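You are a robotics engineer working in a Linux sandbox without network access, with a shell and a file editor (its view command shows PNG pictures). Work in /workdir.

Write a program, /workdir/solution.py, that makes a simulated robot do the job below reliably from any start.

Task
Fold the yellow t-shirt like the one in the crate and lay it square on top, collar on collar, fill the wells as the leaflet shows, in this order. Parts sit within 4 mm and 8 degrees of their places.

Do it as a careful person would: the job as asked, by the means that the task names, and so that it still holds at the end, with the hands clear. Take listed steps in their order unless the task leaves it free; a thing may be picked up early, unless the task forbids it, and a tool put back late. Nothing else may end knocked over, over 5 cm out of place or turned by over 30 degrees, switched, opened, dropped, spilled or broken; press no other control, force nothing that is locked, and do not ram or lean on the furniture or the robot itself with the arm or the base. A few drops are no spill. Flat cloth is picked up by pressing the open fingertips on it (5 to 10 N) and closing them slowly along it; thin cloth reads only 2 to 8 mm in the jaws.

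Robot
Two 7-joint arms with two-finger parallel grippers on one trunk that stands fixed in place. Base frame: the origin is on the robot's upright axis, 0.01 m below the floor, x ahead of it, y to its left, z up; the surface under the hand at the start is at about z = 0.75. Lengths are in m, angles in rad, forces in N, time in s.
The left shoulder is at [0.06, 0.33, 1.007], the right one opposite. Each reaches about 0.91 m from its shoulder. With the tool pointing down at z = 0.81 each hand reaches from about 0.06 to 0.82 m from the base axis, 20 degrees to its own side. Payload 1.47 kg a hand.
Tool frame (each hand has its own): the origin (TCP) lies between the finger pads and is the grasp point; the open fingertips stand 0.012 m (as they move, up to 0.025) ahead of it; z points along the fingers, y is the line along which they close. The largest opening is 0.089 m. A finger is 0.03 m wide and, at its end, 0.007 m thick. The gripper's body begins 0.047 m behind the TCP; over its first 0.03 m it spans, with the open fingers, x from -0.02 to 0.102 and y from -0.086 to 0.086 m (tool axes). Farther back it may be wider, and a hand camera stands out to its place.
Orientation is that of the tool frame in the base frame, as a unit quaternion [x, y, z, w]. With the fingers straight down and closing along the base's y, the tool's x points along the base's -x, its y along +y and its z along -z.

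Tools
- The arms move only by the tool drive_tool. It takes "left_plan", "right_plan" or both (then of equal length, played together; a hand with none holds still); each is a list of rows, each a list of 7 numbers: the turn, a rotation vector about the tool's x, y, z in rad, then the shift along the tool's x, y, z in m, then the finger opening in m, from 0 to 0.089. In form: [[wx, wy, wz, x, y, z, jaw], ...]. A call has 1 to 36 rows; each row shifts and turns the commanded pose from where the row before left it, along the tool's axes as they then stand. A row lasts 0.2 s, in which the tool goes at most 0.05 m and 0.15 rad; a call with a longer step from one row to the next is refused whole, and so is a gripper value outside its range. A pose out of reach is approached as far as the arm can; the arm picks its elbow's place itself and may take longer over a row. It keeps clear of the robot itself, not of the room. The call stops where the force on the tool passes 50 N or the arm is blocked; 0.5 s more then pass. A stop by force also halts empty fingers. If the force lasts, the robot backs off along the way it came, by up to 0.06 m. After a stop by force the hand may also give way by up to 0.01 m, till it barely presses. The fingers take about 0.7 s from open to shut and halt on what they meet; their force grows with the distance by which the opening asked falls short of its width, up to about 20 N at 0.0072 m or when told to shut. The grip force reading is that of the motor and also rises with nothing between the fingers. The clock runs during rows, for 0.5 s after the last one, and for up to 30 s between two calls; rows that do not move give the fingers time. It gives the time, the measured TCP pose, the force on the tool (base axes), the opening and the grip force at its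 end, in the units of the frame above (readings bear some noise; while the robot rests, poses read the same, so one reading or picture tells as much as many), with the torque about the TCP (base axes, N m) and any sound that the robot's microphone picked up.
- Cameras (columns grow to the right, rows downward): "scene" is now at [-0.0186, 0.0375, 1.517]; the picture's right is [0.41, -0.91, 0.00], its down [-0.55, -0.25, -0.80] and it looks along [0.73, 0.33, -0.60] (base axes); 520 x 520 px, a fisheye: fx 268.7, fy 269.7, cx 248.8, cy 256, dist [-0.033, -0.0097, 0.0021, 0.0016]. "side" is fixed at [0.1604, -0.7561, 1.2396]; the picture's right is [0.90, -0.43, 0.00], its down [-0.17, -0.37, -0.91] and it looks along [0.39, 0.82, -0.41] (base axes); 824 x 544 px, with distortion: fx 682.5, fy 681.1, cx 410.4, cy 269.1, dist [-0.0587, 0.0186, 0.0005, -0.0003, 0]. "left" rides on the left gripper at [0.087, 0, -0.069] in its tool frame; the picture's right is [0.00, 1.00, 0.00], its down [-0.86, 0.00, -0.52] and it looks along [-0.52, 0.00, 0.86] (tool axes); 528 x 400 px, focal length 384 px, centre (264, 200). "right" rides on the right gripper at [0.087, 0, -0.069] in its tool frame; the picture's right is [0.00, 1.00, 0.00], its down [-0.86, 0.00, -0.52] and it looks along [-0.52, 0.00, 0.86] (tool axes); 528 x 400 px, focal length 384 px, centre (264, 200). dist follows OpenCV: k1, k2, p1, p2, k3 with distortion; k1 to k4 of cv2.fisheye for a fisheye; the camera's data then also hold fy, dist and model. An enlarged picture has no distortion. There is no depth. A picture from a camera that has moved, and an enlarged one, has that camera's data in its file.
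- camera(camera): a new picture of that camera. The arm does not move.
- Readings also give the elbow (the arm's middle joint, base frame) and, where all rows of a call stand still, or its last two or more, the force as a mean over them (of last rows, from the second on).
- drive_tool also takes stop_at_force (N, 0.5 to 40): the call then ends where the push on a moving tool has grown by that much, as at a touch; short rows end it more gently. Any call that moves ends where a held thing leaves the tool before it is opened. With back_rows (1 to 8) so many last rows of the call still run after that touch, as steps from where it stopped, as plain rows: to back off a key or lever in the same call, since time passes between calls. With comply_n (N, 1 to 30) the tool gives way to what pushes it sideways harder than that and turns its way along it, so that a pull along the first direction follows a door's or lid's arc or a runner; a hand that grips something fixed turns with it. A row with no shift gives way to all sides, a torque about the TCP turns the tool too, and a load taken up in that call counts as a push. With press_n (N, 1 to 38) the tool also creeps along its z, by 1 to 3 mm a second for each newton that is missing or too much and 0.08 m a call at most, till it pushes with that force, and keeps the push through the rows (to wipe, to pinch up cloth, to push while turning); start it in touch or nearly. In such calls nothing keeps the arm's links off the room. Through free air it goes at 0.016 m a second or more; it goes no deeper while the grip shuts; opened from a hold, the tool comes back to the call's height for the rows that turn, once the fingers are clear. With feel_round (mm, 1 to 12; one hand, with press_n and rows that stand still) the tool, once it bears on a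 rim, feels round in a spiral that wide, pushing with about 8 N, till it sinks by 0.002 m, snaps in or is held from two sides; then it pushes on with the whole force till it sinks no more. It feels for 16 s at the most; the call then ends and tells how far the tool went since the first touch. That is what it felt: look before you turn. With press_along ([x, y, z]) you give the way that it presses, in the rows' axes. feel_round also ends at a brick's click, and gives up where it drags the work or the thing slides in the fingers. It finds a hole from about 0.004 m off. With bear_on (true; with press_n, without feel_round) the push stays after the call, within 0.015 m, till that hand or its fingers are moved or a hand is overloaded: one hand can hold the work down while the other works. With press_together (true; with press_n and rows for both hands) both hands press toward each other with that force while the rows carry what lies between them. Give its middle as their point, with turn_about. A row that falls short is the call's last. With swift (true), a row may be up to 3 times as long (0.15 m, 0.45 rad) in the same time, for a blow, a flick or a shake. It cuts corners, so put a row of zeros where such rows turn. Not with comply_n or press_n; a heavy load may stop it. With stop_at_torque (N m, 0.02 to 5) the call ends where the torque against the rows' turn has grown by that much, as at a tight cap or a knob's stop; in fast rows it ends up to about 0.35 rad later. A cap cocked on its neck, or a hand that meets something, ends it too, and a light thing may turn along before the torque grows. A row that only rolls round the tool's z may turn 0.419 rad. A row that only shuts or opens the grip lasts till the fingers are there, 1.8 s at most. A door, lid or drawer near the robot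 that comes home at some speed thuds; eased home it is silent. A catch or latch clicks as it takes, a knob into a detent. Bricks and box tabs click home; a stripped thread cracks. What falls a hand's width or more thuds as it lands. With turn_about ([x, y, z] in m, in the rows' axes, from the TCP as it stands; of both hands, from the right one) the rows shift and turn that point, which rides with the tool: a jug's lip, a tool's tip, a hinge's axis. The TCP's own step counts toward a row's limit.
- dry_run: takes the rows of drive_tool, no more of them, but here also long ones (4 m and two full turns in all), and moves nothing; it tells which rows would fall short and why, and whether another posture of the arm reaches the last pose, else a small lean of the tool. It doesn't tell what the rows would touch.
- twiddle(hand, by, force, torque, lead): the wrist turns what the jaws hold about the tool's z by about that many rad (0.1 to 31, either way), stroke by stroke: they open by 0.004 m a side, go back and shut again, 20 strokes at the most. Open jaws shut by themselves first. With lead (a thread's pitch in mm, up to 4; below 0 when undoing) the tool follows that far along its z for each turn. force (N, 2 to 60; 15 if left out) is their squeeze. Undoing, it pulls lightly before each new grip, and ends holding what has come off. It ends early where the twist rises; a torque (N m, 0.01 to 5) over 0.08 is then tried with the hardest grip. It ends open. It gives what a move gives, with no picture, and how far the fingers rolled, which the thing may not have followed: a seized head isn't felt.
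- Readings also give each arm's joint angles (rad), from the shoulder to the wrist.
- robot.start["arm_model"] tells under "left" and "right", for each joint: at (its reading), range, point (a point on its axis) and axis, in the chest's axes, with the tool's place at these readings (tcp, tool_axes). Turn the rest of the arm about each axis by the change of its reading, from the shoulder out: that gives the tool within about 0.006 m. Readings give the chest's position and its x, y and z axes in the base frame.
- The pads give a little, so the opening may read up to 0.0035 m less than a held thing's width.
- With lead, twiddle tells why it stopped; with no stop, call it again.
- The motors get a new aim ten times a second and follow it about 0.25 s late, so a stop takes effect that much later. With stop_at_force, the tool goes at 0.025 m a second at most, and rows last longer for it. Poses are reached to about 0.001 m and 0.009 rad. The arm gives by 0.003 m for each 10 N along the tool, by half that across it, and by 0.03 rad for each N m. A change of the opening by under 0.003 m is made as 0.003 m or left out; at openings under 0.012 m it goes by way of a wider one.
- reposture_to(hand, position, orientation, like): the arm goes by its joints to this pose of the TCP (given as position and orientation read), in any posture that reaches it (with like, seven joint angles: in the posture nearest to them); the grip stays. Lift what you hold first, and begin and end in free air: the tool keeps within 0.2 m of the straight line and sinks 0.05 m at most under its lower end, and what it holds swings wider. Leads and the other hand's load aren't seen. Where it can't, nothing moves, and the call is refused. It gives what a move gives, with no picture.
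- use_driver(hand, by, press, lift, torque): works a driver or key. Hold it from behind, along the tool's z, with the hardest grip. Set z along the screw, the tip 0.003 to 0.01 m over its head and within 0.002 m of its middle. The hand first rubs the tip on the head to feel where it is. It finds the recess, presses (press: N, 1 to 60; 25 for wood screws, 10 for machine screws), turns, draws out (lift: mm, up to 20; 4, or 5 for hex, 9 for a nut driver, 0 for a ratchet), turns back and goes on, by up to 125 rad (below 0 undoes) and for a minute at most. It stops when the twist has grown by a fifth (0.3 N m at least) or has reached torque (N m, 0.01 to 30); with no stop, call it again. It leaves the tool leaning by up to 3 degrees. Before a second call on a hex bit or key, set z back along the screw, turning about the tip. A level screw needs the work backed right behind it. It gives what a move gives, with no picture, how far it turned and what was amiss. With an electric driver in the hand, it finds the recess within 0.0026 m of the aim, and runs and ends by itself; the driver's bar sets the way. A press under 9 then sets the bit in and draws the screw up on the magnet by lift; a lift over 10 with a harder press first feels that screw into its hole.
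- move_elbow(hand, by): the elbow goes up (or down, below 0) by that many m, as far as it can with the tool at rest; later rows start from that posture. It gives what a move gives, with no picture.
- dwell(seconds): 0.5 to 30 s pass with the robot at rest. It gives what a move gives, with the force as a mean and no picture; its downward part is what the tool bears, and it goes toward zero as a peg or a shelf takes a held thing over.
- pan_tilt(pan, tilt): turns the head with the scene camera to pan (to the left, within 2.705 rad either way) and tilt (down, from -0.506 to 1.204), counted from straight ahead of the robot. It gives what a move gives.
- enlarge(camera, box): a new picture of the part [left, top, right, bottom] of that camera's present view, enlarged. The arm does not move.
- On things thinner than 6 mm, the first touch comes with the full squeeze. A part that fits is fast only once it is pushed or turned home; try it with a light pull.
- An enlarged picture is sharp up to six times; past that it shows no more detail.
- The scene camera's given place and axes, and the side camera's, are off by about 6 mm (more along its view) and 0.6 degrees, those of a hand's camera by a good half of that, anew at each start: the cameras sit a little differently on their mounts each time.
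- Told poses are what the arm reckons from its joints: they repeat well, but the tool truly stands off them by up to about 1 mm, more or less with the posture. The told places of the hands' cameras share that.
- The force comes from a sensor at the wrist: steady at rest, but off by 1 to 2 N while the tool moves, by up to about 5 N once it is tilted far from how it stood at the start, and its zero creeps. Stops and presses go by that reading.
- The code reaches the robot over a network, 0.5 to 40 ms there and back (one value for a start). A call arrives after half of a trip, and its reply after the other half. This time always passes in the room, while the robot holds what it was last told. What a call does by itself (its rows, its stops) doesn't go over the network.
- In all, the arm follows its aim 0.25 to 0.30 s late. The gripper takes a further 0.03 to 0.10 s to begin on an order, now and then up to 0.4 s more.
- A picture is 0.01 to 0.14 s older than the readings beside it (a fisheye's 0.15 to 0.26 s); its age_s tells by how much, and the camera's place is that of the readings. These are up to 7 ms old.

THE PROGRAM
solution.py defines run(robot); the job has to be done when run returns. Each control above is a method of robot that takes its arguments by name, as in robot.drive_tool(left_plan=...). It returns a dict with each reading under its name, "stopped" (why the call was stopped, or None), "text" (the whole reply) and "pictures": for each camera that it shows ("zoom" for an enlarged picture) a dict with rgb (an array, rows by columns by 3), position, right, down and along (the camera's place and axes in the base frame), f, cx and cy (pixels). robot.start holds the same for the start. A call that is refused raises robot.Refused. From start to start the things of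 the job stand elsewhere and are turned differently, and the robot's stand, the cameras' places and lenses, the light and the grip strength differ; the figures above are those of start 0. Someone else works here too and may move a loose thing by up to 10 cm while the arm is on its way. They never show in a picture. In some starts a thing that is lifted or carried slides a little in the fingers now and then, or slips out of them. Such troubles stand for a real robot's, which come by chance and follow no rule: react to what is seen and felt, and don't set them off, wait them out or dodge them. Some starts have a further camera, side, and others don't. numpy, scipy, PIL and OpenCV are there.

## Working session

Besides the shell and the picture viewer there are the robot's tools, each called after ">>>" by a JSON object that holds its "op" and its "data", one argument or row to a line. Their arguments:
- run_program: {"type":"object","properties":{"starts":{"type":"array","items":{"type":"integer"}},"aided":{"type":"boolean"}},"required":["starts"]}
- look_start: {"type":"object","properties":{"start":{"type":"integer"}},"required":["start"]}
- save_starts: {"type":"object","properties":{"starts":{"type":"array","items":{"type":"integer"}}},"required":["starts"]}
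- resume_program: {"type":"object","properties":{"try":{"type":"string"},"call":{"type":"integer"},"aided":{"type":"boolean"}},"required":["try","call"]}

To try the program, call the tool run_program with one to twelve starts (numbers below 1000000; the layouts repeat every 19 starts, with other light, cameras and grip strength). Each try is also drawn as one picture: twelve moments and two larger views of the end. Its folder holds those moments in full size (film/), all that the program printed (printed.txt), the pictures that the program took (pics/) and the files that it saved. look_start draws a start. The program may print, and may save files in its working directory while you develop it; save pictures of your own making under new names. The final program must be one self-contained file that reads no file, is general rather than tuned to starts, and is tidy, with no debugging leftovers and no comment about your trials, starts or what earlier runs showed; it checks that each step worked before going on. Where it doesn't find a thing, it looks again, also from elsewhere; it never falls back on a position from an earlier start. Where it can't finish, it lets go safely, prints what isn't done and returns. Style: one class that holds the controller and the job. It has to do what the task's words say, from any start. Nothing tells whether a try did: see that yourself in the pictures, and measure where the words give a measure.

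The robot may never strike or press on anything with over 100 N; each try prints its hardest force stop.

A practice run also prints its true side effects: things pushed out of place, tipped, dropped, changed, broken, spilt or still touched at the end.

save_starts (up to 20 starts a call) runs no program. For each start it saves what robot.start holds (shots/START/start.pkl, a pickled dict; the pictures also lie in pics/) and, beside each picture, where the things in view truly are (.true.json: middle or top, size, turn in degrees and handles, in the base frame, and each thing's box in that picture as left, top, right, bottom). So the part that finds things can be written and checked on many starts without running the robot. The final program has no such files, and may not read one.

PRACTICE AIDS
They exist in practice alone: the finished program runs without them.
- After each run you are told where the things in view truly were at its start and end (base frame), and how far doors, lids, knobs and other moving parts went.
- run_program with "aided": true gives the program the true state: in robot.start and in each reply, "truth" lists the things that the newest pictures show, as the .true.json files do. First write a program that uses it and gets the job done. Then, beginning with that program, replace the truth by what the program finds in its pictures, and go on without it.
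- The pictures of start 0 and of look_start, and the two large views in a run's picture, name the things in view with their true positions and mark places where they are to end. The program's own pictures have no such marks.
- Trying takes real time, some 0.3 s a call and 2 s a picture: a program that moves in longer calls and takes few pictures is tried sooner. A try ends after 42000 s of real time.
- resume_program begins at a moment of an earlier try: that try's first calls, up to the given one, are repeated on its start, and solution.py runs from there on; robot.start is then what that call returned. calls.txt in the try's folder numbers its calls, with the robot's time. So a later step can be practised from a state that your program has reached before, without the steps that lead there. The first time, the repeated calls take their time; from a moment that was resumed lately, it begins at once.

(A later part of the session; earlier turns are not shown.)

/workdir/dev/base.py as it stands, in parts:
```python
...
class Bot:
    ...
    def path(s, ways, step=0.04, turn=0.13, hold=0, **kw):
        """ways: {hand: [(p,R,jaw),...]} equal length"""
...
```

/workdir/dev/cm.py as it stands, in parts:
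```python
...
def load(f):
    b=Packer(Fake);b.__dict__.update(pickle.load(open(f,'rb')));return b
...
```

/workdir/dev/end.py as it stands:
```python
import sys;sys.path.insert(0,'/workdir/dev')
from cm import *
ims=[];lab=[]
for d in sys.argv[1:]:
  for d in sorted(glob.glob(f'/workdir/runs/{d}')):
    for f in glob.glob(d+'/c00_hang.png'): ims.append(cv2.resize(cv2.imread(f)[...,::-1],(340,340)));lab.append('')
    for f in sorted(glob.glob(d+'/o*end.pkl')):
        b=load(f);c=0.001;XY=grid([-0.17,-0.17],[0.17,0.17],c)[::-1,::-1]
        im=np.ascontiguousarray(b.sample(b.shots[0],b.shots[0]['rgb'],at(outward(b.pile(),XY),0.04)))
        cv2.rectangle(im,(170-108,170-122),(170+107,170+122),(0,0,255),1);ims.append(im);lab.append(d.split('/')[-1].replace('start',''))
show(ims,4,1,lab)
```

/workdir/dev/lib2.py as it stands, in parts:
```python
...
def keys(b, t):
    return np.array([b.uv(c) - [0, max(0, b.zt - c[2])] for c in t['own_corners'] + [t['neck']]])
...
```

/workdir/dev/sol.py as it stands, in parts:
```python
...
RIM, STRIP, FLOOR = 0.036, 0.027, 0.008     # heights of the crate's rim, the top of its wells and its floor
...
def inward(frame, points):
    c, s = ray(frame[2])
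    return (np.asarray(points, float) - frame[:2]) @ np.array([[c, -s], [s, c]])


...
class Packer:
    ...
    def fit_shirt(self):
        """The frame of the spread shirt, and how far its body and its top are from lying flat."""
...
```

>>> {"op": "run_program", "data": {
  "starts": [1200,1297,1190,1251,1252,1253,1206,1303,1340,1161,1210,1223],
  "aided": true
}}

```text
start 1200: the program ran to its end; ended at 680 s after 473 calls; force stops 0; side effects: none; picture: runs/038_start1200/film.png
truly, at the start (base frame, m): yellow t-shirt middle [0.744, 0.413, 0.775], its own corners (two of the hem, then the upper outer ends) [[0.687, 0.395, 0.754], [0.718, 0.439, 0.75], [0.75, 0.378, 0.75], [0.757, 0.558, 0.755]], the middle of its top edge [0.787, 0.447, 0.75], 20% lying open; coffee tin middle [0.545, -0.289, 0.796], turned 40.0 degrees; honey jar middle [0.542, 0.006, 0.781], turned -80.0 degrees; nut tin middle [0.617, -0.496, 0.776], turned 163.0 degrees; soap carton middle [0.553, -0.129, 0.783], turned -69.0 degrees
truly, at the end (base frame, m): yellow t-shirt middle [0.718, 0.497, 0.766], its own corners (two of the hem, then the upper outer ends) [[0.686, 0.405, 0.771], [0.745, 0.399, 0.75], [0.761, 0.372, 0.749], [0.685, 0.455, 0.779]], the middle of its top edge [0.641, 0.423, 0.75], 27% lying open; coffee tin middle [0.545, -0.289, 0.796], turned 40.0 degrees; honey jar middle [0.536, -0.382, 0.781], turned -80.0 degrees; nut tin middle [0.617, -0.496, 0.776], turned 163.0 degrees; soap carton middle [0.54, -0.152, 0.783], turned 180.0 degrees

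start 1297: the program ran to its end; ended at 810 s after 558 calls; force stops 0; side effects: none; picture: runs/038_start1297/film.png
truly, at the start (base frame, m): yellow t-shirt middle [0.538, 0.395, 0.763], its own corners (two of the hem, then the upper outer ends) [[0.483, 0.374, 0.742], [0.511, 0.419, 0.738], [0.547, 0.361, 0.737], [0.542, 0.541, 0.743]], the middle of its top edge [0.58, 0.431, 0.738], 21% lying open; coffee tin middle [0.506, -0.328, 0.784], turned 65.0 degrees; honey jar middle [0.484, -0.128, 0.769], turned -164.0 degrees; nut tin middle [0.595, -0.529, 0.764], turned 84.0 degrees; soap carton middle [0.477, -0.244, 0.771], turned -68.0 degrees; gift crate middle [0.713, -0.282, 0.754], turned -87.0 degrees; folded yellow t-shirt middle [0.708, -0.233, 0.755], turned -88.0 degrees
truly, at the end (base frame, m): yellow t-shirt middle [0.627, 0.454, 0.754], its own corners (two of the hem, then the upper outer ends) [[0.586, 0.367, 0.744], [0.706, 0.355, 0.738], [0.682, 0.309, 0.738], [0.618, 0.418, 0.778]], the middle of its top edge [0.533, 0.408, 0.739], 29% lying open; coffee tin middle [0.506, -0.328, 0.784], turned 65.0 degrees; honey jar middle [0.496, -0.424, 0.769], turned 121.0 degrees; nut tin middle [0.595, -0.529, 0.764], turned 84.0 degrees; soap carton middle [0.477, -0.244, 0.771], turned -68.0 degrees

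start 1190: the program ran to its end; ended at 756 s after 527 calls; force stops 0; side effects: none; picture: runs/038_start1190/film.png
truly, at the start (base frame, m): yellow t-shirt middle [0.618, 0.437, 0.757], its own corners (two of the hem, then the upper outer ends) [[0.559, 0.428, 0.736], [0.597, 0.467, 0.732], [0.619, 0.402, 0.731], [0.654, 0.578, 0.737]], the middle of its top edge [0.667, 0.463, 0.732], 20% lying open; coffee tin middle [0.539, -0.23, 0.778], turned -155.0 degrees; honey jar middle [0.549, -0.112, 0.763], turned 104.0 degrees; nut tin middle [0.532, -0.397, 0.758], turned -76.0 degrees; soap carton middle [0.554, -0.036, 0.765], turned 80.0 degrees; gift crate middle [0.748, -0.157, 0.748], turned -90.0 degrees; folded yellow t-shirt middle [0.744, -0.108, 0.749], turned -90.0 degrees
truly, at the end (base frame, m): yellow t-shirt middle [0.71, -0.107, 0.77], its own corners (two of the hem, then the upper outer ends) [[0.78, -0.101, 0.771], [0.78, -0.14, 0.769], [0.739, -0.106, 0.764], [0.744, -0.138, 0.77]], the middle of its top edge [0.837, -0.098, 0.761], 30% lying open; coffee tin middle [0.64, -0.287, 0.786], turned -169.0 degrees; honey jar middle [0.713, -0.287, 0.771], turned 89.0 degrees; nut tin middle [0.785, -0.287, 0.766], turned -60.0 degrees; soap carton middle [0.857, -0.288, 0.773], turned 1.0 degrees

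start 1251: the program ran to its end; ended at 782 s after 527 calls; force stops 0; side effects: none; picture: runs/038_start1251/film.png
truly, at the start (base frame, m): yellow t-shirt middle [0.749, 0.433, 0.758], its own corners (two of the hem, then the upper outer ends) [[0.69, 0.421, 0.737], [0.726, 0.462, 0.733], [0.752, 0.398, 0.732], [0.777, 0.576, 0.738]], the middle of its top edge [0.796, 0.462, 0.733], 20% lying open; coffee tin middle [0.473, -0.254, 0.779], turned 105.0 degrees; honey jar middle [0.522, -0.085, 0.764], turned -67.0 degrees; nut tin middle [0.495, -0.425, 0.759], turned 93.0 degrees; soap carton middle [0.525, -0.177, 0.766], turned -113.0 degrees; gift crate middle [0.718, -0.262, 0.749], turned -96.0 degrees; folded yellow t-shirt middle [0.721, -0.213, 0.75], turned -96.0 degrees
truly, at the end (base frame, m): yellow t-shirt middle [0.7, -0.203, 0.771], its own corners (two of the hem, then the upper outer ends) [[0.81, -0.186, 0.769], [0.754, -0.328, 0.765], [0.738, -0.182, 0.766], [0.728, -0.237, 0.776]], the middle of its top edge [0.821, -0.193, 0.769], 29% lying open; coffee tin middle [0.6, -0.379, 0.787], turned 90.0 degrees; honey jar middle [0.673, -0.385, 0.772], turned -156.0 degrees; nut tin middle [0.746, -0.393, 0.767], turned 109.0 degrees; soap carton middle [0.818, -0.398, 0.774], turned 175.0 degrees

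start 1252: the program ran to its end; ended at 378 s after 244 calls; force stops 0; side effects: gift crate was pushed out of place; farm tee is still touched; picture: runs/038_start1252/film.png
truly, at the start (base frame, m): yellow t-shirt middle [0.127, 0.843, 0.775], its own corners (two of the hem, then the upper outer ends) [[0.09, 0.796, 0.754], [0.091, 0.85, 0.75], [0.152, 0.818, 0.75], [0.055, 0.97, 0.756]], the middle of its top edge [0.144, 0.896, 0.75], 20% lying open; coffee tin middle [0.547, 0.236, 0.796], turned -160.0 degrees; honey jar middle [0.353, 0.552, 0.781], turned 167.0 degrees; nut tin middle [0.412, 0.331, 0.777], turned 95.0 degrees; soap carton middle [0.717, 0.165, 0.784], turned -156.0 degrees; folded yellow t-shirt middle [0.599, 0.467, 0.767], turned -43.0 degrees; gift crate middle [0.637, 0.435, 0.767], turned -43.0 degrees
truly, at the end (base frame, m): yellow t-shirt middle [0.19, 0.776, 0.877], its own corners (two of the hem, then the upper outer ends) [[0.213, 0.842, 0.778], [0.192, 0.76, 0.753], [0.274, 0.698, 0.76], [0.203, 0.755, 1.177]], the middle of its top edge [0.229, 0.797, 0.904], 14% lying open; coffee tin middle [-0.135, 0.833, 0.796], turned -40.0 degrees; honey jar middle [0.064, 1.031, 0.781], turned -133.0 degrees; nut tin middle [-0.026, 0.978, 0.777], turned -175.0 degrees; soap carton middle [-0.074, 0.899, 0.784], turned -133.0 degrees

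start 1253: the program ran to its end; ended at 810 s after 547 calls; force stops 0; side effects: none; picture: runs/038_start1253/film.png
truly, at the start (base frame, m): yellow t-shirt middle [0.765, 0.374, 0.765], its own corners (two of the hem, then the upper outer ends) [[0.713, 0.346, 0.744], [0.734, 0.395, 0.74], [0.778, 0.342, 0.739], [0.75, 0.519, 0.745]], the middle of its top edge [0.801, 0.416, 0.74], 20% lying open; coffee tin middle [0.542, -0.307, 0.786], turned -84.0 degrees; honey jar middle [0.545, -0.045, 0.771], turned -33.0 degrees; nut tin middle [0.521, -0.49, 0.766], turned -94.0 degrees; soap carton middle [0.53, -0.183, 0.773], turned 57.0 degrees
truly, at the end (base frame, m): yellow t-shirt middle [0.711, -0.211, 0.778], its own corners (two of the hem, then the upper outer ends) [[0.819, -0.189, 0.776], [0.779, -0.252, 0.782], [0.743, -0.186, 0.772], [0.73, -0.266, 0.781]], the middle of its top edge [0.831, -0.219, 0.774], 28% lying open; coffee tin middle [0.628, -0.385, 0.794], turned -100.0 degrees; honey jar middle [0.7, -0.392, 0.779], turned -64.0 degrees; nut tin middle [0.772, -0.399, 0.774], turned -80.0 degrees; soap carton middle [0.844, -0.406, 0.781], turned -6.0 degrees

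start 1206: the program ran to its end; ended at 888 s after 603 calls; force stops 0; side effects: none; picture: runs/038_start1206/film.png
truly, at the start (base frame, m): yellow t-shirt middle [0.637, 0.626, 0.763], its own corners (two of the hem, then the upper outer ends) [[0.583, 0.601, 0.742], [0.608, 0.649, 0.738], [0.648, 0.593, 0.737], [0.632, 0.772, 0.743]], the middle of its top edge [0.676, 0.665, 0.738], 21% lying open; coffee tin middle [0.424, -0.133, 0.784], turned 98.0 degrees; honey jar middle [0.449, 0.153, 0.769], turned 46.0 degrees; nut tin middle [0.531, -0.368, 0.764], turned -81.0 degrees; soap carton middle [0.481, 0.053, 0.771], turned 53.0 degrees; gift crate middle [0.679, -0.071, 0.754], turned -93.0 degrees; folded yellow t-shirt middle [0.679, -0.022, 0.755], turned -93.0 degrees
truly, at the end (base frame, m): yellow t-shirt middle [0.665, -0.025, 0.776], its own corners (two of the hem, then the upper outer ends) [[0.797, 0.015, 0.786], [0.771, -0.138, 0.765], [0.696, -0.018, 0.77], [0.697, -0.065, 0.775]], the middle of its top edge [0.768, -0.037, 0.783], 30% lying open; coffee tin middle [0.56, -0.197, 0.792], turned 86.0 degrees; honey jar middle [0.631, -0.202, 0.777], turned 2.0 degrees; nut tin middle [0.704, -0.207, 0.772], turned -68.0 degrees; soap carton middle [0.777, -0.211, 0.779], turned -4.0 degrees

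start 1303: the program ran to its end; ended at 733 s after 501 calls; force stops 0; side effects: none; picture: runs/038_start1303/film.png
truly, at the start (base frame, m): yellow t-shirt middle [0.705, 0.412, 0.757], its own corners (two of the hem, then the upper outer ends) [[0.645, 0.411, 0.736], [0.687, 0.445, 0.732], [0.702, 0.378, 0.732], [0.758, 0.549, 0.738]], the middle of its top edge [0.757, 0.433, 0.732], 20% lying open; coffee tin middle [0.44, -0.295, 0.778], turned 148.0 degrees; honey jar middle [0.51, 0.01, 0.763], turned 116.0 degrees; nut tin middle [0.447, -0.385, 0.759], turned 163.0 degrees; soap carton middle [0.498, -0.098, 0.766], turned 44.0 degrees; folded yellow t-shirt middle [0.703, -0.184, 0.749], turned -94.0 degrees; gift crate middle [0.703, -0.234, 0.749], turned -94.0 degrees
truly, at the end (base frame, m): yellow t-shirt middle [0.673, -0.184, 0.77], its own corners (two of the hem, then the upper outer ends) [[0.788, -0.175, 0.766], [0.726, -0.24, 0.77], [0.71, -0.182, 0.764], [0.694, -0.224, 0.78]], the middle of its top edge [0.788, -0.175, 0.769], 28% lying open; coffee tin middle [0.587, -0.357, 0.786], turned 133.0 degrees; honey jar middle [0.659, -0.362, 0.771], turned 59.0 degrees; nut tin middle [0.732, -0.366, 0.767], turned 163.0 degrees; soap carton middle [0.804, -0.371, 0.774], turned -4.0 degrees

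start 1340: the program ran to its end; ended at 766 s after 508 calls; force stops 0; side effects: none; picture: runs/038_start1340/film.png
truly, at the start (base frame, m): yellow t-shirt middle [0.598, 0.34, 0.757], its own corners (two of the hem, then the upper outer ends) [[0.54, 0.328, 0.736], [0.575, 0.369, 0.732], [0.601, 0.306, 0.732], [0.625, 0.484, 0.737]], the middle of its top edge [0.645, 0.37, 0.732], 20% lying open; coffee tin middle [0.541, 0.022, 0.778], turned 136.0 degrees; honey jar middle [0.464, -0.098, 0.763], turned 161.0 degrees; nut tin middle [0.53, -0.49, 0.758], turned -131.0 degrees; soap carton middle [0.524, -0.183, 0.765], turned 22.0 degrees; gift crate middle [0.727, -0.225, 0.748], turned -87.0 degrees; folded yellow t-shirt middle [0.722, -0.176, 0.749], turned -88.0 degrees
truly, at the end (base frame, m): yellow t-shirt middle [0.691, -0.167, 0.77], its own corners (two of the hem, then the upper outer ends) [[0.786, -0.135, 0.769], [0.759, -0.211, 0.768], [0.716, -0.115, 0.772], [0.721, -0.193, 0.767]], the middle of its top edge [0.808, -0.142, 0.767], 29% lying open; coffee tin middle [0.626, -0.361, 0.786], turned 105.0 degrees; honey jar middle [0.697, -0.357, 0.771], turned 148.0 degrees; nut tin middle [0.77, -0.353, 0.766], turned -116.0 degrees; soap carton middle [0.842, -0.35, 0.773], turned 3.0 degrees

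start 1161: the program ran to its end; ended at 857 s after 586 calls; force stops 0; side effects: none; picture: runs/038_start1161/film.png
truly, at the start (base frame, m): yellow t-shirt middle [0.602, 0.454, 0.773], its own corners (two of the hem, then the upper outer ends) [[0.548, 0.428, 0.753], [0.572, 0.476, 0.749], [0.614, 0.421, 0.748], [0.592, 0.599, 0.754]], the middle of its top edge [0.64, 0.494, 0.749], 20% lying open; coffee tin middle [0.542, -0.254, 0.794], turned 74.0 degrees; honey jar middle [0.542, 0.045, 0.779], turned -117.0 degrees; nut tin middle [0.546, -0.369, 0.775], turned -167.0 degrees; soap carton middle [0.532, -0.102, 0.782], turned -70.0 degrees; gift crate middle [0.757, -0.174, 0.765], turned -89.0 degrees; folded yellow t-shirt middle [0.753, -0.124, 0.765], turned -89.0 degrees
truly, at the end (base frame, m): yellow t-shirt middle [0.544, 0.253, 0.753], its own corners (two of the hem, then the upper outer ends) [[0.703, 0.459, 0.749], [0.478, 0.519, 0.758], [0.489, 0.201, 0.748], [0.716, 0.084, 0.754]], the middle of its top edge [0.476, 0.059, 0.758], 60% lying open; coffee tin middle [0.542, -0.254, 0.794], turned 74.0 degrees; honey jar middle [0.62, -0.425, 0.779], turned -161.0 degrees; nut tin middle [0.546, -0.369, 0.775], turned -167.0 degrees; soap carton middle [0.532, -0.102, 0.782], turned -70.0 degrees

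start 1210: the program ran to its end; ended at 734 s after 515 calls; force stops 0; side effects: none; picture: runs/038_start1210/film.png
truly, at the start (base frame, m): yellow t-shirt middle [0.67, 0.317, 0.764], its own corners (two of the hem, then the upper outer ends) [[0.611, 0.313, 0.743], [0.65, 0.349, 0.739], [0.669, 0.282, 0.738], [0.715, 0.456, 0.744]], the middle of its top edge [0.72, 0.341, 0.739], 21% lying open; coffee tin middle [0.466, -0.247, 0.785], turned -179.0 degrees; honey jar middle [0.444, -0.131, 0.77], turned -75.0 degrees; nut tin middle [0.41, -0.386, 0.765], turned -109.0 degrees; soap carton middle [0.461, -0.025, 0.772], turned 100.0 degrees; folded yellow t-shirt middle [0.664, -0.228, 0.756], turned -96.0 degrees; gift crate middle [0.663, -0.278, 0.755], turned -95.0 degrees
truly, at the end (base frame, m): yellow t-shirt middle [0.652, -0.224, 0.778], its own corners (two of the hem, then the upper outer ends) [[0.778, -0.191, 0.778], [0.758, -0.254, 0.779], [0.702, -0.196, 0.771], [0.68, -0.257, 0.786]], the middle of its top edge [0.751, -0.235, 0.78], 28% lying open; coffee tin middle [0.544, -0.398, 0.793], turned 166.0 degrees; honey jar middle [0.615, -0.404, 0.778], turned -61.0 degrees; nut tin middle [0.688, -0.41, 0.773], turned -64.0 degrees; soap carton middle [0.76, -0.417, 0.78], turned -5.0 degrees

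start 1223: the program ran to its end; ended at 714 s after 491 calls; force stops 0; side effects: none; picture: runs/038_start1223/film.png
truly, at the start (base frame, m): yellow t-shirt middle [0.672, 0.414, 0.764], its own corners (two of the hem, then the upper outer ends) [[0.614, 0.402, 0.743], [0.648, 0.443, 0.74], [0.676, 0.38, 0.739], [0.697, 0.558, 0.745]], the middle of its top edge [0.718, 0.445, 0.74], 20% lying open; coffee tin middle [0.489, -0.328, 0.785], turned -93.0 degrees; honey jar middle [0.54, 0.057, 0.77], turned 136.0 degrees; nut tin middle [0.514, -0.475, 0.766], turned -77.0 degrees; soap carton middle [0.506, -0.25, 0.773], turned 104.0 degrees
truly, at the end (base frame, m): yellow t-shirt middle [0.705, -0.152, 0.778], its own corners (two of the hem, then the upper outer ends) [[0.833, -0.092, 0.776], [0.804, -0.215, 0.78], [0.739, -0.105, 0.775], [0.733, -0.189, 0.775]], the middle of its top edge [0.816, -0.142, 0.775], 29% lying open; coffee tin middle [0.617, -0.345, 0.793], turned -107.0 degrees; honey jar middle [0.689, -0.341, 0.778], turned 104.0 degrees; nut tin middle [0.761, -0.339, 0.774], turned -62.0 degrees; soap carton middle [0.833, -0.336, 0.781], turned -178.0 degrees
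```

```bash
cd /workdir; for d in runs/037_*; do echo "== ${d#*start} L$((${d#*start}%19)) $(grep -c FIT $d/log.txt)"; grep -E "Trying|Stopped|  AT|STRIP|PACKET|OVER|BOXTRUE|ROUND|MOVED|RECOVER|packed|Error" $d/log.txt | cut -c1-190; done; python dev/end.py '037_*'
```

```text
bash: runs/037_: value too great for base (error token is "037_")
```

```bash
cd /workdir && cat > dev/sum.sh <<'E'
cd /workdir; for d in runs/$1_start*; do echo "== ${d#*start} L$((${d#*start}%19)) $(grep -c FIT $d/log.txt)"; grep -E "${2:-Trying|Stopped|  AT|STRIP|OVER|BOXTRUE|ROUND|MOVED|RECOVER|Not packed|Error}" $d/log.txt | cut -c1-190 | uniq; done
E
bash dev/sum.sh 038; python dev/end.py '038_*'
```

```text
== 1161 L2 12
[375] STRIP 0.4626 0.1963
[487] OVER [-0.006  -0.0015 -0.      0.0005] 0.0003 [-0.038  0.02 ]
[487] BOXTRUE [[98, -93], [84, 109], [-108, 109], [-115, -92], [99, 20]]
Trying again: the shirt does not lie square on the other
   AT [('persist', 1426), ('pack_shirt', 1472), ('lay_on_pile', 1397)]
   AT [('work', 1542), ('work', 1498), ('persist', 1426), ('pack_shirt', 1469), ('unfold', 1275)]
Stopped: the shirt does not come to lie flat
Not packed: shirt, coffee tin, honey jar, nut tin, soap carton
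== 1190 L12 4
[399] STRIP 0.4645 0.2062
[511] OVER [-0.006   0.0045  0.022   0.0085] 0.0008 [-0.038  0.012]
[511] BOXTRUE [[91, 102], [-136, 111], [-142, -99], [83, -104], [93, 6]]
== 1200 L3 6
[425] STRIP 0.4681 0.2058
[542] OVER [-0.014   0.0105  0.01    0.0125] 0.0003 [-0.042  0.018]
[542] BOXTRUE [[88, -101], [85, 108], [-128, 109], [-123, -111], [96, 11]]
Trying again: the shirt does not lie square on the other
   AT [('persist', 1426), ('pack_shirt', 1472), ('lay_on_pile', 1397)]
   AT [('work', 1542), ('work', 1498), ('persist', 1426), ('pack_shirt', 1469), ('unfold', 1273), ('spread', 1201), ('pinch', 1149), ('level_way', 1134)]
Stopped: the shirt is out of reach
Not packed: shirt, coffee tin, honey jar, nut tin, soap carton
== 1206 L9 4
[455] STRIP 0.4633 0.2079
[546] OVER [-0.004   0.0025  0.004   0.0185] 0.0005 [-0.044  0.014]
[546] BOXTRUE [[122, 99], [-111, 114], [-125, -97], [94, -121], [92, -7]]
Trying again: stopped in row 5 (right hand): the held thing left the tool; the commanded pose is now the measured one
   AT [('persist', 1426), ('fill_wells', 1488), ('move_part', 909), ('carry', 788), ('go', 279), ('move', 269)]
[670] MOVED honey jar [ 0.0763 -0.1895  0.0331] [ 0.0707 -0.1893  0.    ] 0
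== 1210 L13 4
[407] STRIP 0.4616 0.1934
[497] OVER [-0.004   0.0025  0.004  -0.0015] 0.0006 [-0.05   0.006]
[497] BOXTRUE [[109, -89], [106, 107], [-118, 99], [-110, -97], [88, 0]]
== 1223 L7 4
[394] STRIP 0.4626 0.1977
[476] OVER [-0.004   0.0025 -0.      0.0045] 0.0007 [-0.026  0.018]
[476] BOXTRUE [[120, 104], [-110, 114], [-120, -84], [97, -118], [104, 12]]
== 1251 L16 4
[389] STRIP 0.458 0.214
[509] OVER [-0.014   0.0105  0.014   0.0085] 0.0008 [-0.036  0.024]
[509] BOXTRUE [[75, -97], [93, 113], [-122, 116], [-118, -118], [97, 24]]
== 1252 L17 2
Trying again: the left arm falls short
   AT [('persist', 1426), ('pack_shirt', 1469), ('unfold', 1273), ('spread', 1214), ('lead', 1168), ('move', 275)]
   AT [('work', 1542), ('work', 1498), ('persist', 1422), ('withdraw', 1405), ('release', 818), ('go', 279), ('move', 275)]
Stopped: the right arm falls short
Not packed: shirt, coffee tin, honey jar, nut tin, soap carton
== 1253 L18 4
[427] STRIP 0.4625 0.2036
[553] OVER [-0.016   0.0085  0.024   0.0025] 0.0005 [-0.057  0.016]
[553] BOXTRUE [[72, -105], [82, 100], [-137, 108], [-142, -110], [80, 5]]
== 1297 L5 10
[558] STRIP 0.46 0.19
[673] OVER [-0.014  -0.0095  0.026   0.0185] 0.0006 [-0.054  0.002]
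[673] BOXTRUE [[104, 64], [-128, 99], [-146, -96], [63, -129], [82, -7]]
Trying again: the shirt does not lie square on the other
   AT [('persist', 1426), ('pack_shirt', 1472), ('lay_on_pile', 1397)]
   AT [('work', 1542), ('work', 1498), ('persist', 1426), ('pack_shirt', 1469), ('unfold', 1273), ('spread', 1201), ('pinch', 1149), ('level_way', 1134)]
Stopped: the shirt is out of reach
Not packed: shirt, coffee tin, honey jar, nut tin, soap carton
== 1303 L11 4
[396] STRIP 0.4506 0.1933
[493] OVER [-0.014   0.0005  0.018   0.0105] 0.0005 [-0.053  0.016]
[493] BOXTRUE [[76, -100], [76, 108], [-126, 103], [-145, -91], [83, 15]]
== 1340 L10 4
[440] STRIP 0.4538 0.1908
[527] OVER [0.     0.0085 0.014  0.0065] 0.0009 [-0.042  0.02 ]
[527] BOXTRUE [[75, -98], [82, 114], [-132, 118], [-136, -94], [90, 29]]
```

View /workdir/tmp/a.png

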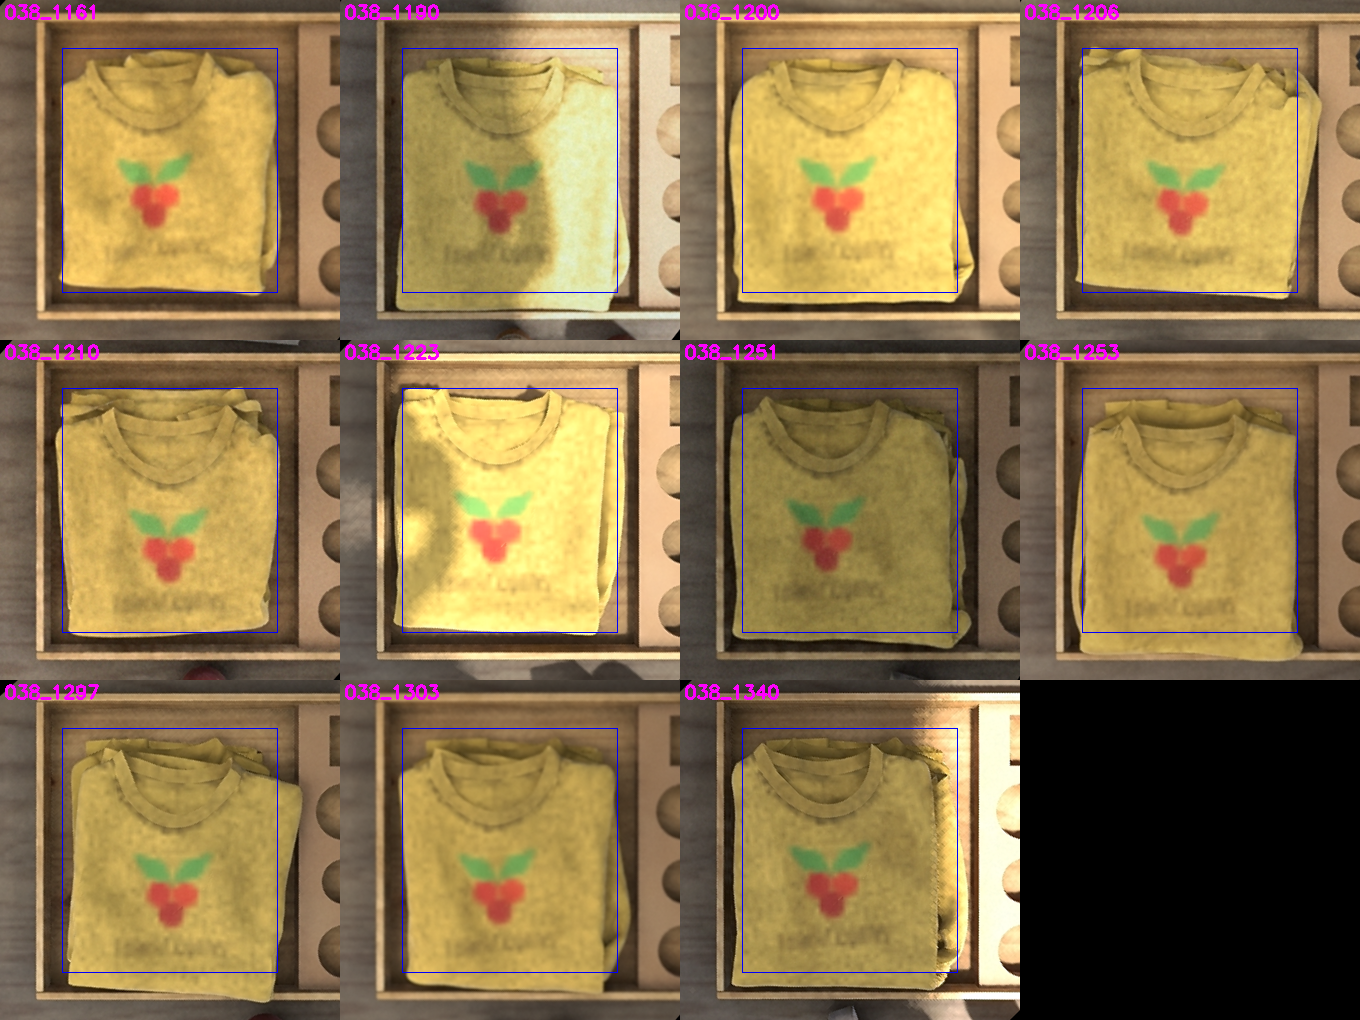

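```bash
cd /workdir && cat dev/cm.py | head -40; python dev/cm.py 038 1190,1206,1210,1223,1251,1253,1303,1340 obs:-7:-6:-5:-4:-3:-1 12 0.0036 -0.02,-0.02,0.52,0.62
```

```text
import sys,glob;sys.path.insert(0,'/workdir/dev')
from off import *
def load(f):
    b=Packer(Fake);b.__dict__.update(pickle.load(open(f,'rb')));return b
def ortho(b,low=(-0.06,-0.3),high=(0.6,0.72),cell=0.002,z=0.004,keys=True,S=None):
    XY=grid(low,high,cell);tot=0;cnt=0
    for s in S or b.shots:
        w=b.sample(s,cv2.distanceTransform(np.pad(b.unhidden(s)[1:-1,1:-1],1).astype(np.uint8),cv2.DIST_L2,3),at(XY,z))**6
        tot=tot+w[...,None]*b.sample(s,s['rgb'],at(XY,z));cnt=cnt+w
    im=np.ascontiguousarray((tot/np.maximum(cnt,1e-9)[...,None]).astype(np.uint8))
    if keys and hasattr(b,'keys'):
        for k,c in zip(b.keys,[(255,0,0),(255,0,255),(0,0,255),(0,255,255),(255,255,255)]):
            i=((k[:2]-low)/cell).astype(int);cv2.circle(im,(int(i[1]),int(i[0])),3,c,-1)
    return np.ascontiguousarray(im[::-1,::-1])
if __name__=='__main__':
    run,starts,pat,cols=sys.argv[1],sys.argv[2].split(','),sys.argv[3],int(sys.argv[4]);cell=float(sys.argv[5]) if len(sys.argv)>5 else 0.003
    box=[float(x) for x in sys.argv[6].split(',')] if len(sys.argv)>6 else (-0.06,-0.2,0.58,0.72)
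    if starts==['all']: starts=[d.split('start')[-1] for d in sorted(glob.glob(f'/workdir/runs/{run}_start*'))]
    ims=[];lab=[]
    for s in starts:
      for p in pat.split(','):
        p,*ix=p.split(':')
        F=sorted(glob.glob(f'/workdir/runs/{run}_start{s}/[oc][0-9][0-9]_{p}.*'),key=lambda f:f.split('/')[-1][1:3])
        if ix: F=[F[int(i)] if -len(F)<=int(i)<len(F) else None for i in ix]
        for f in F:
            W,H=int((box[3]-box[1])/cell),int((box[2]-box[0])/cell)
            im=np.zeros((H,W,3),np.uint8) if f is None else ortho(load(f),box[:2],box[2:],cell,z=0.04 if 'end' in f else 0.004) if f.endswith('pkl') else cv2.imread(f)[120:440,30:490,::-1]
            ims.append(cv2.resize(im,(W,H)));lab.append(s+' '+(f.split('/')[-1][:-4] if f else ''))
    show(ims,cols,1,lab)
```

View /workdir/tmp/a.png

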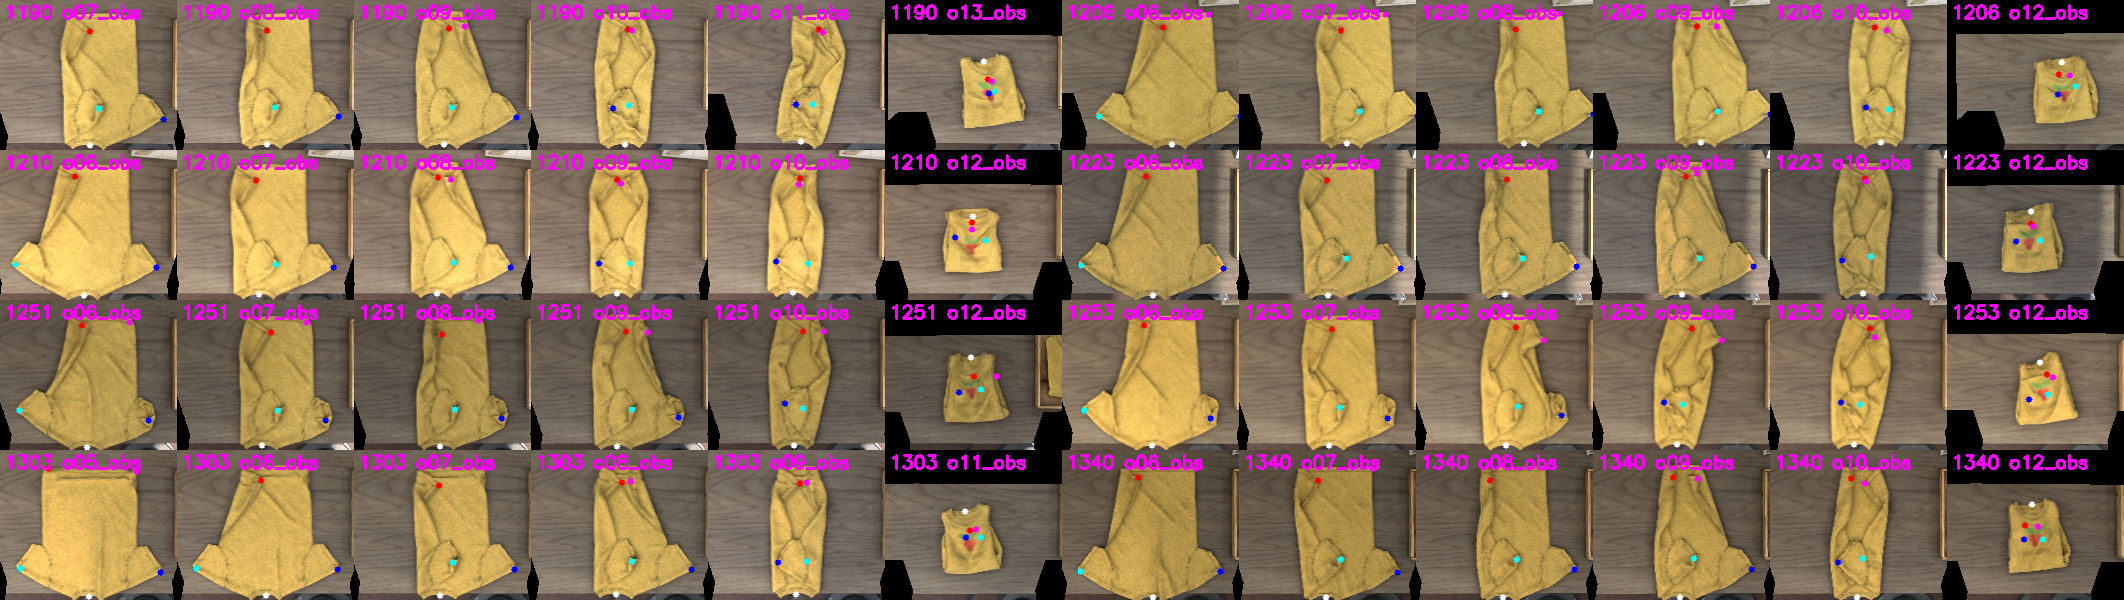

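```bash
cd /workdir && cat > /tmp/p.py <<'E'
import sys;sys.path.insert(0,'/workdir/dev')
from cm import *
for d in sorted(glob.glob('/workdir/runs/038_*'))[1:11]:
    F=sorted(glob.glob(d+'/o*obs.pkl'));fr=None
    for f in F:
        b=load(f)
        if fr is None:
            x,body,top=b.fit_shirt()
            if body<0.015 and top<0.03: fr=x;print(d[-4:],np.round(x,3))
            else: continue
        P=inward(fr,b.bench[b.cloth])
        if np.ptp(P[:,0])<0.35: break
        K=(1000*inward(fr,b.keys[:,:2])).astype(int)
        e=[P[abs(P[:,0]-x)<0.005,1] for x in (-0.03,-0.1,-0.17,-0.24,-0.31,-0.4)]
        print('  H',sorted(K[:2,1].tolist()),'S',sorted(K[2:4,1].tolist()),'N',K[4,1],'L',[int(1000*v.max()) for v in e],'R',[int(-1000*v.min()) for v in e])
E
python /tmp/p.py | tr -d ','
```

```text
1190 [ 0.35   0.251 -0.07 ]Traceback (most recent call last):
  File "/tmp/p.py", line 15, in <module>
    print('  H',sorted(K[:2,1].tolist()),'S',sorted(K[2:4,1].tolist()),'N',K[4,1],'L',[int(1000*v.max()) for v in e],'R',[int(-1000*v.min()) for v in e])
                                                                                                ~~~~~^^
    return umr_maximum(a, axis, None, out, keepdims, initial, where)
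ValueError: zero-size array to reduction operation maximum which has no identity
```

```bash
cd /workdir && sed -i 's/if body<0.015 and top<0.03:/if body<0.015 and top<0.03 and x[0]>0.42:/' /tmp/p.py && python /tmp/p.py | tr -d ','
```

```text
1190 [ 0.463  0.281 -0.01 ]
  H [-162 176] S [-257 256] N 2 L [166 175 171 172 225 232] R [173 174 171 169 218 237]
  H [-139 21] S [-255 256] N 5 L [98 111 130 152 235 214] R [153 156 161 163 228 213]
  H [-139 13] S [-255 -23] N 9 L [98 111 111 108 103 100] R [151 156 159 163 228 215]
  H [-127 11] S [-250 -18] N 7 L [78 85 88 102 111 104] R [139 144 151 157 232 199]
  H [-61 -5] S [-253 -19] N 9 L [90 101 112 110 109 102] R [73 100 127 149 232 201]
  H [-26 -10] S [-19 40] N -6 L [84 95 104 102 99 90] R [81 108 109 105 98 95]
  H [-76 -63] S [-43 16] N -1 L [32 33 36 58 73 82] R [127 154 157 145 126 103]
1200 [ 0.46   0.283 -0.059]
  H [-162 178] S [-257 264] N 1 L [176 173 171 173 229 242] R [174 177 176 173 233 234]
  H [-136 47] S [-253 262] N 5 L [97 109 125 149 239 212] R [152 159 163 165 237 200]
  H [-136 8] S [-253 -35] N 8 L [97 113 119 113 105 102] R [150 159 163 165 239 202]
  H [-131 15] S [-250 -30] N 8 L [89 93 91 103 107 102] R [144 153 157 161 237 196]
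  H [-106 -7] S [-247 -33] N 8 L [83 95 103 109 107 100] R [92 97 119 143 233 188]
  H [-106 -7] S [-10 46] N 7 L [83 93 103 109 107 100] R [92 99 105 103 97 92]
1206 [0.46  0.228 0.012]
  H [-161 173] S [-254 261] N 0 L [172 171 176 174 237 218] R [175 174 172 169 230 217]
  H [-136 29] S [-253 261] N 1 L [100 119 140 158 243 206] R [153 158 162 165 238 199]
  H [-136 25] S [-253 -40] N 9 L [98 113 112 108 99 100] R [153 158 162 165 238 197]
  H [-126 32] S [-249 -46] N 8 L [82 85 96 108 105 100] R [143 148 154 159 238 187]
  H [-55 16] S [-250 -55] N 8 L [88 101 106 106 103 100] R [89 124 157 163 238 187]
  H [-29 12] S [-34 49] N -3 L [88 99 108 106 101 94] R [93 108 108 101 94 89]
1210 [0.455 0.315 0.009]
  H [-180 175] S [-256 254] N 3 L [172 173 172 172 239 219] R [183 178 172 171 230 230]
  H [-159 35] S [-257 254] N 4 L [98 117 134 154 249 205] R [163 164 164 167 236 204]
  H [-159 18] S [-256 -48] N 10 L [98 111 106 108 101 104] R [163 162 164 167 234 202]
  H [-45 0] S [-256 -53] N 8 L [86 97 102 102 99 102] R [95 122 147 171 236 202]
  H [-21 -5] S [-51 62] N -1 L [76 89 94 94 91 92] R [101 118 118 107 102 94]
  H [-28 -25] S [-54 60] N 1 L [56 73 82 86 87 90] R [87 88 105 111 108 94]
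1223 [ 0.465  0.285 -0.005]
  H [-165 173] S [-250 262] N 3 L [172 168 169 171 227 234] R [175 173 170 168 220 241]
  H [-145 29] S [-250 263] N 4 L [96 114 133 151 235 218] R [155 157 160 164 226 221]
  H [-145 16] S [-250 -55] N 10 L [96 112 107 105 99 96] R [153 159 160 164 226 219]
  H [-134 6] S [-247 -53] N 9 L [78 82 95 103 101 98] R [143 149 152 158 226 207]
  H [-41 -3] S [-249 -54] N 10 L [82 98 105 105 101 94] R [79 103 124 148 226 209]
  H [-11 -7] S [-30 73] N -3 L [76 92 103 101 95 86] R [85 103 106 96 88 83]
1251 [ 0.456  0.281 -0.023]
  H [-150 173] S [-212 256] N 10 L [170 171 169 169 228 228] R [167 173 172 170 207 223]
  H [-128 42] S [-208 261] N 13 L [92 104 121 147 254 202] R [151 156 160 162 219 217]
  H [-128 0] S [-208 -33] N 20 L [94 108 109 107 100 100] R [151 155 160 162 221 217]
  H [-111 18] S [-204 -31] N 19 L [76 87 85 99 106 102] R [135 143 150 156 217 207]
  H [-83 -5] S [-202 -32] N 19 L [90 104 111 109 104 102] R [79 91 112 136 215 201]
  H [-80 -6] S [-12 54] N 18 L [90 104 111 111 108 102] R [73 95 110 104 87 68]
1253 [0.46  0.286 0.008]
  H [-160 179] S [-202 264] N 9 L [178 172 171 170 228 235] R [173 177 174 174 223 226]
  H [-139 38] S [-200 257] N 12 L [94 102 115 142 246 201] R [151 157 160 165 229 222]
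  H [-139 0] S [-200 -29] N 14 L [94 104 109 102 98 95] R [151 157 160 164 231 222]
  H [-127 -25] S [-188 -30] N 14 L [70 88 99 102 98 95] R [101 119 108 125 205 198]
  H [-129 -24] S [11 79] N 33 L [72 92 109 114 114 115] R [101 121 104 94 81 56]
  H [-45 -26] S [11 79] N 33 L [68 92 107 114 116 113] R [83 99 104 94 81 56]
1297 [0.459 0.334 0.003]
  H [-173 171] S [-258 262] N -6 L [170 170 170 173 227 243] R [179 171 167 164 224 224]
  H [-158 48] S [-259 258] N -3 L [104 118 132 149 237 217] R [165 165 165 164 230 220]
  H [-158 46] S [-259 -57] N 5 L [104 116 112 109 101 93] R [165 165 165 164 230 220]
  H [-154 46] S [-257 -55] N 5 L [82 88 90 103 101 95] R [161 161 163 162 230 214]
  H [-45 23] S [-259 -58] N 7 L [72 82 96 99 97 91] R [91 113 137 156 232 216]
  H [-29 19] S [-33 18] N -2 L [70 78 96 99 95 85] R [95 119 117 112 106 100]
  H [-27 1] S [-36 13] N 0 L [54 64 86 89 89 85] R [81 85 87 98 106 100]
1303 [0.45  0.296 0.   ]
  H [-170 150] S [-255 252] N 3 L [170 174 170 170 238 206] R [169 175 173 171 233 215]
  H [-154 22] S [-256 254] N 3 L [92 116 142 160 242 206] R [153 161 165 167 239 197]
  H [-151 15] S [-254 -34] N 14 L [96 106 106 102 96 94] R [149 157 161 165 237 195]
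  H [-36 -4] S [-254 -40] N 16 L [76 90 94 94 94 94] R [75 107 135 163 237 195]
  H [-32 -8] S [-34 71] N 5 L [72 90 96 96 94 90] R [81 105 103 97 89 85]
```

>>> {"op": "save_starts", "data": {
  "starts": [5000,5001,5002,5003,5004,5005,5006,5007,5008,5009,5010,5011,5012,5013,5014,5015,5016,5017,5018]
}}

```text
shots/5000: start.pkl, pics/000_scene.true.json, pics/000_right.true.json, pics/000_left.true.json, pics/000_side.true.json
shots/5001: start.pkl, pics/000_scene.true.json, pics/000_right.true.json, pics/000_left.true.json, pics/000_side.true.json
shots/5002: start.pkl, pics/000_scene.true.json, pics/000_right.true.json, pics/000_left.true.json, pics/000_side.true.json
shots/5003: start.pkl, pics/000_scene.true.json, pics/000_right.true.json, pics/000_left.true.json, pics/000_side.true.json
shots/5004: start.pkl, pics/000_scene.true.json, pics/000_right.true.json, pics/000_left.true.json, pics/000_side.true.json
shots/5005: start.pkl, pics/000_scene.true.json, pics/000_right.true.json, pics/000_left.true.json, pics/000_side.true.json
shots/5006: start.pkl, pics/000_scene.true.json, pics/000_right.true.json, pics/000_left.true.json, pics/000_side.true.json
shots/5007: start.pkl, pics/000_scene.true.json, pics/000_right.true.json, pics/000_left.true.json, pics/000_side.true.json
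shots/5008: start.pkl, pics/000_scene.true.json, pics/000_right.true.json, pics/000_left.true.json, pics/000_side.true.json
shots/5009: start.pkl, pics/000_scene.true.json, pics/000_right.true.json, pics/000_left.true.json, pics/000_side.true.json
shots/5010: start.pkl, pics/000_scene.true.json, pics/000_right.true.json, pics/000_left.true.json, pics/000_side.true.json
shots/5011: start.pkl, pics/000_scene.true.json, pics/000_right.true.json, pics/000_left.true.json, pics/000_side.true.json
shots/5012: start.pkl, pics/000_scene.true.json, pics/000_right.true.json, pics/000_left.true.json, pics/000_side.true.json
shots/5013: start.pkl, pics/000_scene.true.json, pics/000_right.true.json, pics/000_left.true.json, pics/000_side.true.json
shots/5014: start.pkl, pics/000_scene.true.json, pics/000_right.true.json, pics/000_left.true.json, pics/000_side.true.json
shots/5015: start.pkl, pics/000_scene.true.json, pics/000_right.true.json, pics/000_left.true.json, pics/000_side.true.json
shots/5016: start.pkl, pics/000_scene.true.json, pics/000_right.true.json, pics/000_left.true.json, pics/000_side.true.json
shots/5017: start.pkl, pics/000_scene.true.json, pics/000_right.true.json, pics/000_left.true.json, pics/000_side.true.json
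shots/5018: start.pkl, pics/000_scene.true.json, pics/000_right.true.json, pics/000_left.true.json, pics/000_side.true.json
```

>>> {"op": "save_starts", "data": {
  "starts": [5019,5020,5021,5022,5023,5024,5025,5026,5027,5028,5029,5030,5031,5032,5033,5034,5035,5036,5037]
}}

```text
shots/5019: start.pkl, pics/000_scene.true.json, pics/000_right.true.json, pics/000_left.true.json, pics/000_side.true.json
shots/5020: start.pkl, pics/000_scene.true.json, pics/000_right.true.json, pics/000_left.true.json, pics/000_side.true.json
shots/5021: start.pkl, pics/000_scene.true.json, pics/000_right.true.json, pics/000_left.true.json, pics/000_side.true.json
shots/5022: start.pkl, pics/000_scene.true.json, pics/000_right.true.json, pics/000_left.true.json, pics/000_side.true.json
shots/5023: start.pkl, pics/000_scene.true.json, pics/000_right.true.json, pics/000_left.true.json, pics/000_side.true.json
shots/5024: start.pkl, pics/000_scene.true.json, pics/000_right.true.json, pics/000_left.true.json, pics/000_side.true.json
shots/5025: start.pkl, pics/000_scene.true.json, pics/000_right.true.json, pics/000_left.true.json, pics/000_side.true.json
shots/5026: start.pkl, pics/000_scene.true.json, pics/000_right.true.json, pics/000_left.true.json, pics/000_side.true.json
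shots/5027: start.pkl, pics/000_scene.true.json, pics/000_right.true.json, pics/000_left.true.json, pics/000_side.true.json
shots/5028: start.pkl, pics/000_scene.true.json, pics/000_right.true.json, pics/000_left.true.json, pics/000_side.true.json
shots/5029: start.pkl, pics/000_scene.true.json, pics/000_right.true.json, pics/000_left.true.json, pics/000_side.true.json
shots/5030: start.pkl, pics/000_scene.true.json, pics/000_right.true.json, pics/000_left.true.json, pics/000_side.true.json
shots/5031: start.pkl, pics/000_scene.true.json, pics/000_right.true.json, pics/000_left.true.json, pics/000_side.true.json
shots/5032: start.pkl, pics/000_scene.true.json, pics/000_right.true.json, pics/000_left.true.json, pics/000_side.true.json
shots/5033: start.pkl, pics/000_scene.true.json, pics/000_right.true.json, pics/000_left.true.json, pics/000_side.true.json
shots/5034: start.pkl, pics/000_scene.true.json, pics/000_right.true.json, pics/000_left.true.json, pics/000_side.true.json
shots/5035: start.pkl, pics/000_scene.true.json, pics/000_right.true.json, pics/000_left.true.json, pics/000_side.true.json
shots/5036: start.pkl, pics/000_scene.true.json, pics/000_right.true.json, pics/000_left.true.json, pics/000_side.true.json
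shots/5037: start.pkl, pics/000_scene.true.json, pics/000_right.true.json, pics/000_left.true.json, pics/000_side.true.json
```

>>> {"op": "save_starts", "data": {
  "starts": [5038,5039,5040,5041,5042,5043,5044,5045,5046,5047,5048,5049,5050,5051,5052,5053,5054,5055,5056]
}}

```text
shots/5038: start.pkl, pics/000_scene.true.json, pics/000_right.true.json, pics/000_left.true.json, pics/000_side.true.json
shots/5039: start.pkl, pics/000_scene.true.json, pics/000_right.true.json, pics/000_left.true.json, pics/000_side.true.json
shots/5040: start.pkl, pics/000_scene.true.json, pics/000_right.true.json, pics/000_left.true.json, pics/000_side.true.json
shots/5041: start.pkl, pics/000_scene.true.json, pics/000_right.true.json, pics/000_left.true.json, pics/000_side.true.json
shots/5042: start.pkl, pics/000_scene.true.json, pics/000_right.true.json, pics/000_left.true.json, pics/000_side.true.json
shots/5043: start.pkl, pics/000_scene.true.json, pics/000_right.true.json, pics/000_left.true.json, pics/000_side.true.json
shots/5044: start.pkl, pics/000_scene.true.json, pics/000_right.true.json, pics/000_left.true.json, pics/000_side.true.json
shots/5045: start.pkl, pics/000_scene.true.json, pics/000_right.true.json, pics/000_left.true.json, pics/000_side.true.json
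shots/5046: start.pkl, pics/000_scene.true.json, pics/000_right.true.json, pics/000_left.true.json, pics/000_side.true.json
shots/5047: start.pkl, pics/000_scene.true.json, pics/000_right.true.json, pics/000_left.true.json, pics/000_side.true.json
shots/5048: start.pkl, pics/000_scene.true.json, pics/000_right.true.json, pics/000_left.true.json, pics/000_side.true.json
shots/5049: start.pkl, pics/000_scene.true.json, pics/000_right.true.json, pics/000_left.true.json, pics/000_side.true.json
shots/5050: start.pkl, pics/000_scene.true.json, pics/000_right.true.json, pics/000_left.true.json, pics/000_side.true.json
shots/5051: start.pkl, pics/000_scene.true.json, pics/000_right.true.json, pics/000_left.true.json, pics/000_side.true.json
shots/5052: start.pkl, pics/000_scene.true.json, pics/000_right.true.json, pics/000_left.true.json, pics/000_side.true.json
shots/5053: start.pkl, pics/000_scene.true.json, pics/000_right.true.json, pics/000_left.true.json, pics/000_side.true.json
shots/5054: start.pkl, pics/000_scene.true.json, pics/000_right.true.json, pics/000_left.true.json, pics/000_side.true.json
shots/5055: start.pkl, pics/000_scene.true.json, pics/000_right.true.json, pics/000_left.true.json, pics/000_side.true.json
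shots/5056: start.pkl, pics/000_scene.true.json, pics/000_right.true.json, pics/000_left.true.json, pics/000_side.true.json
```

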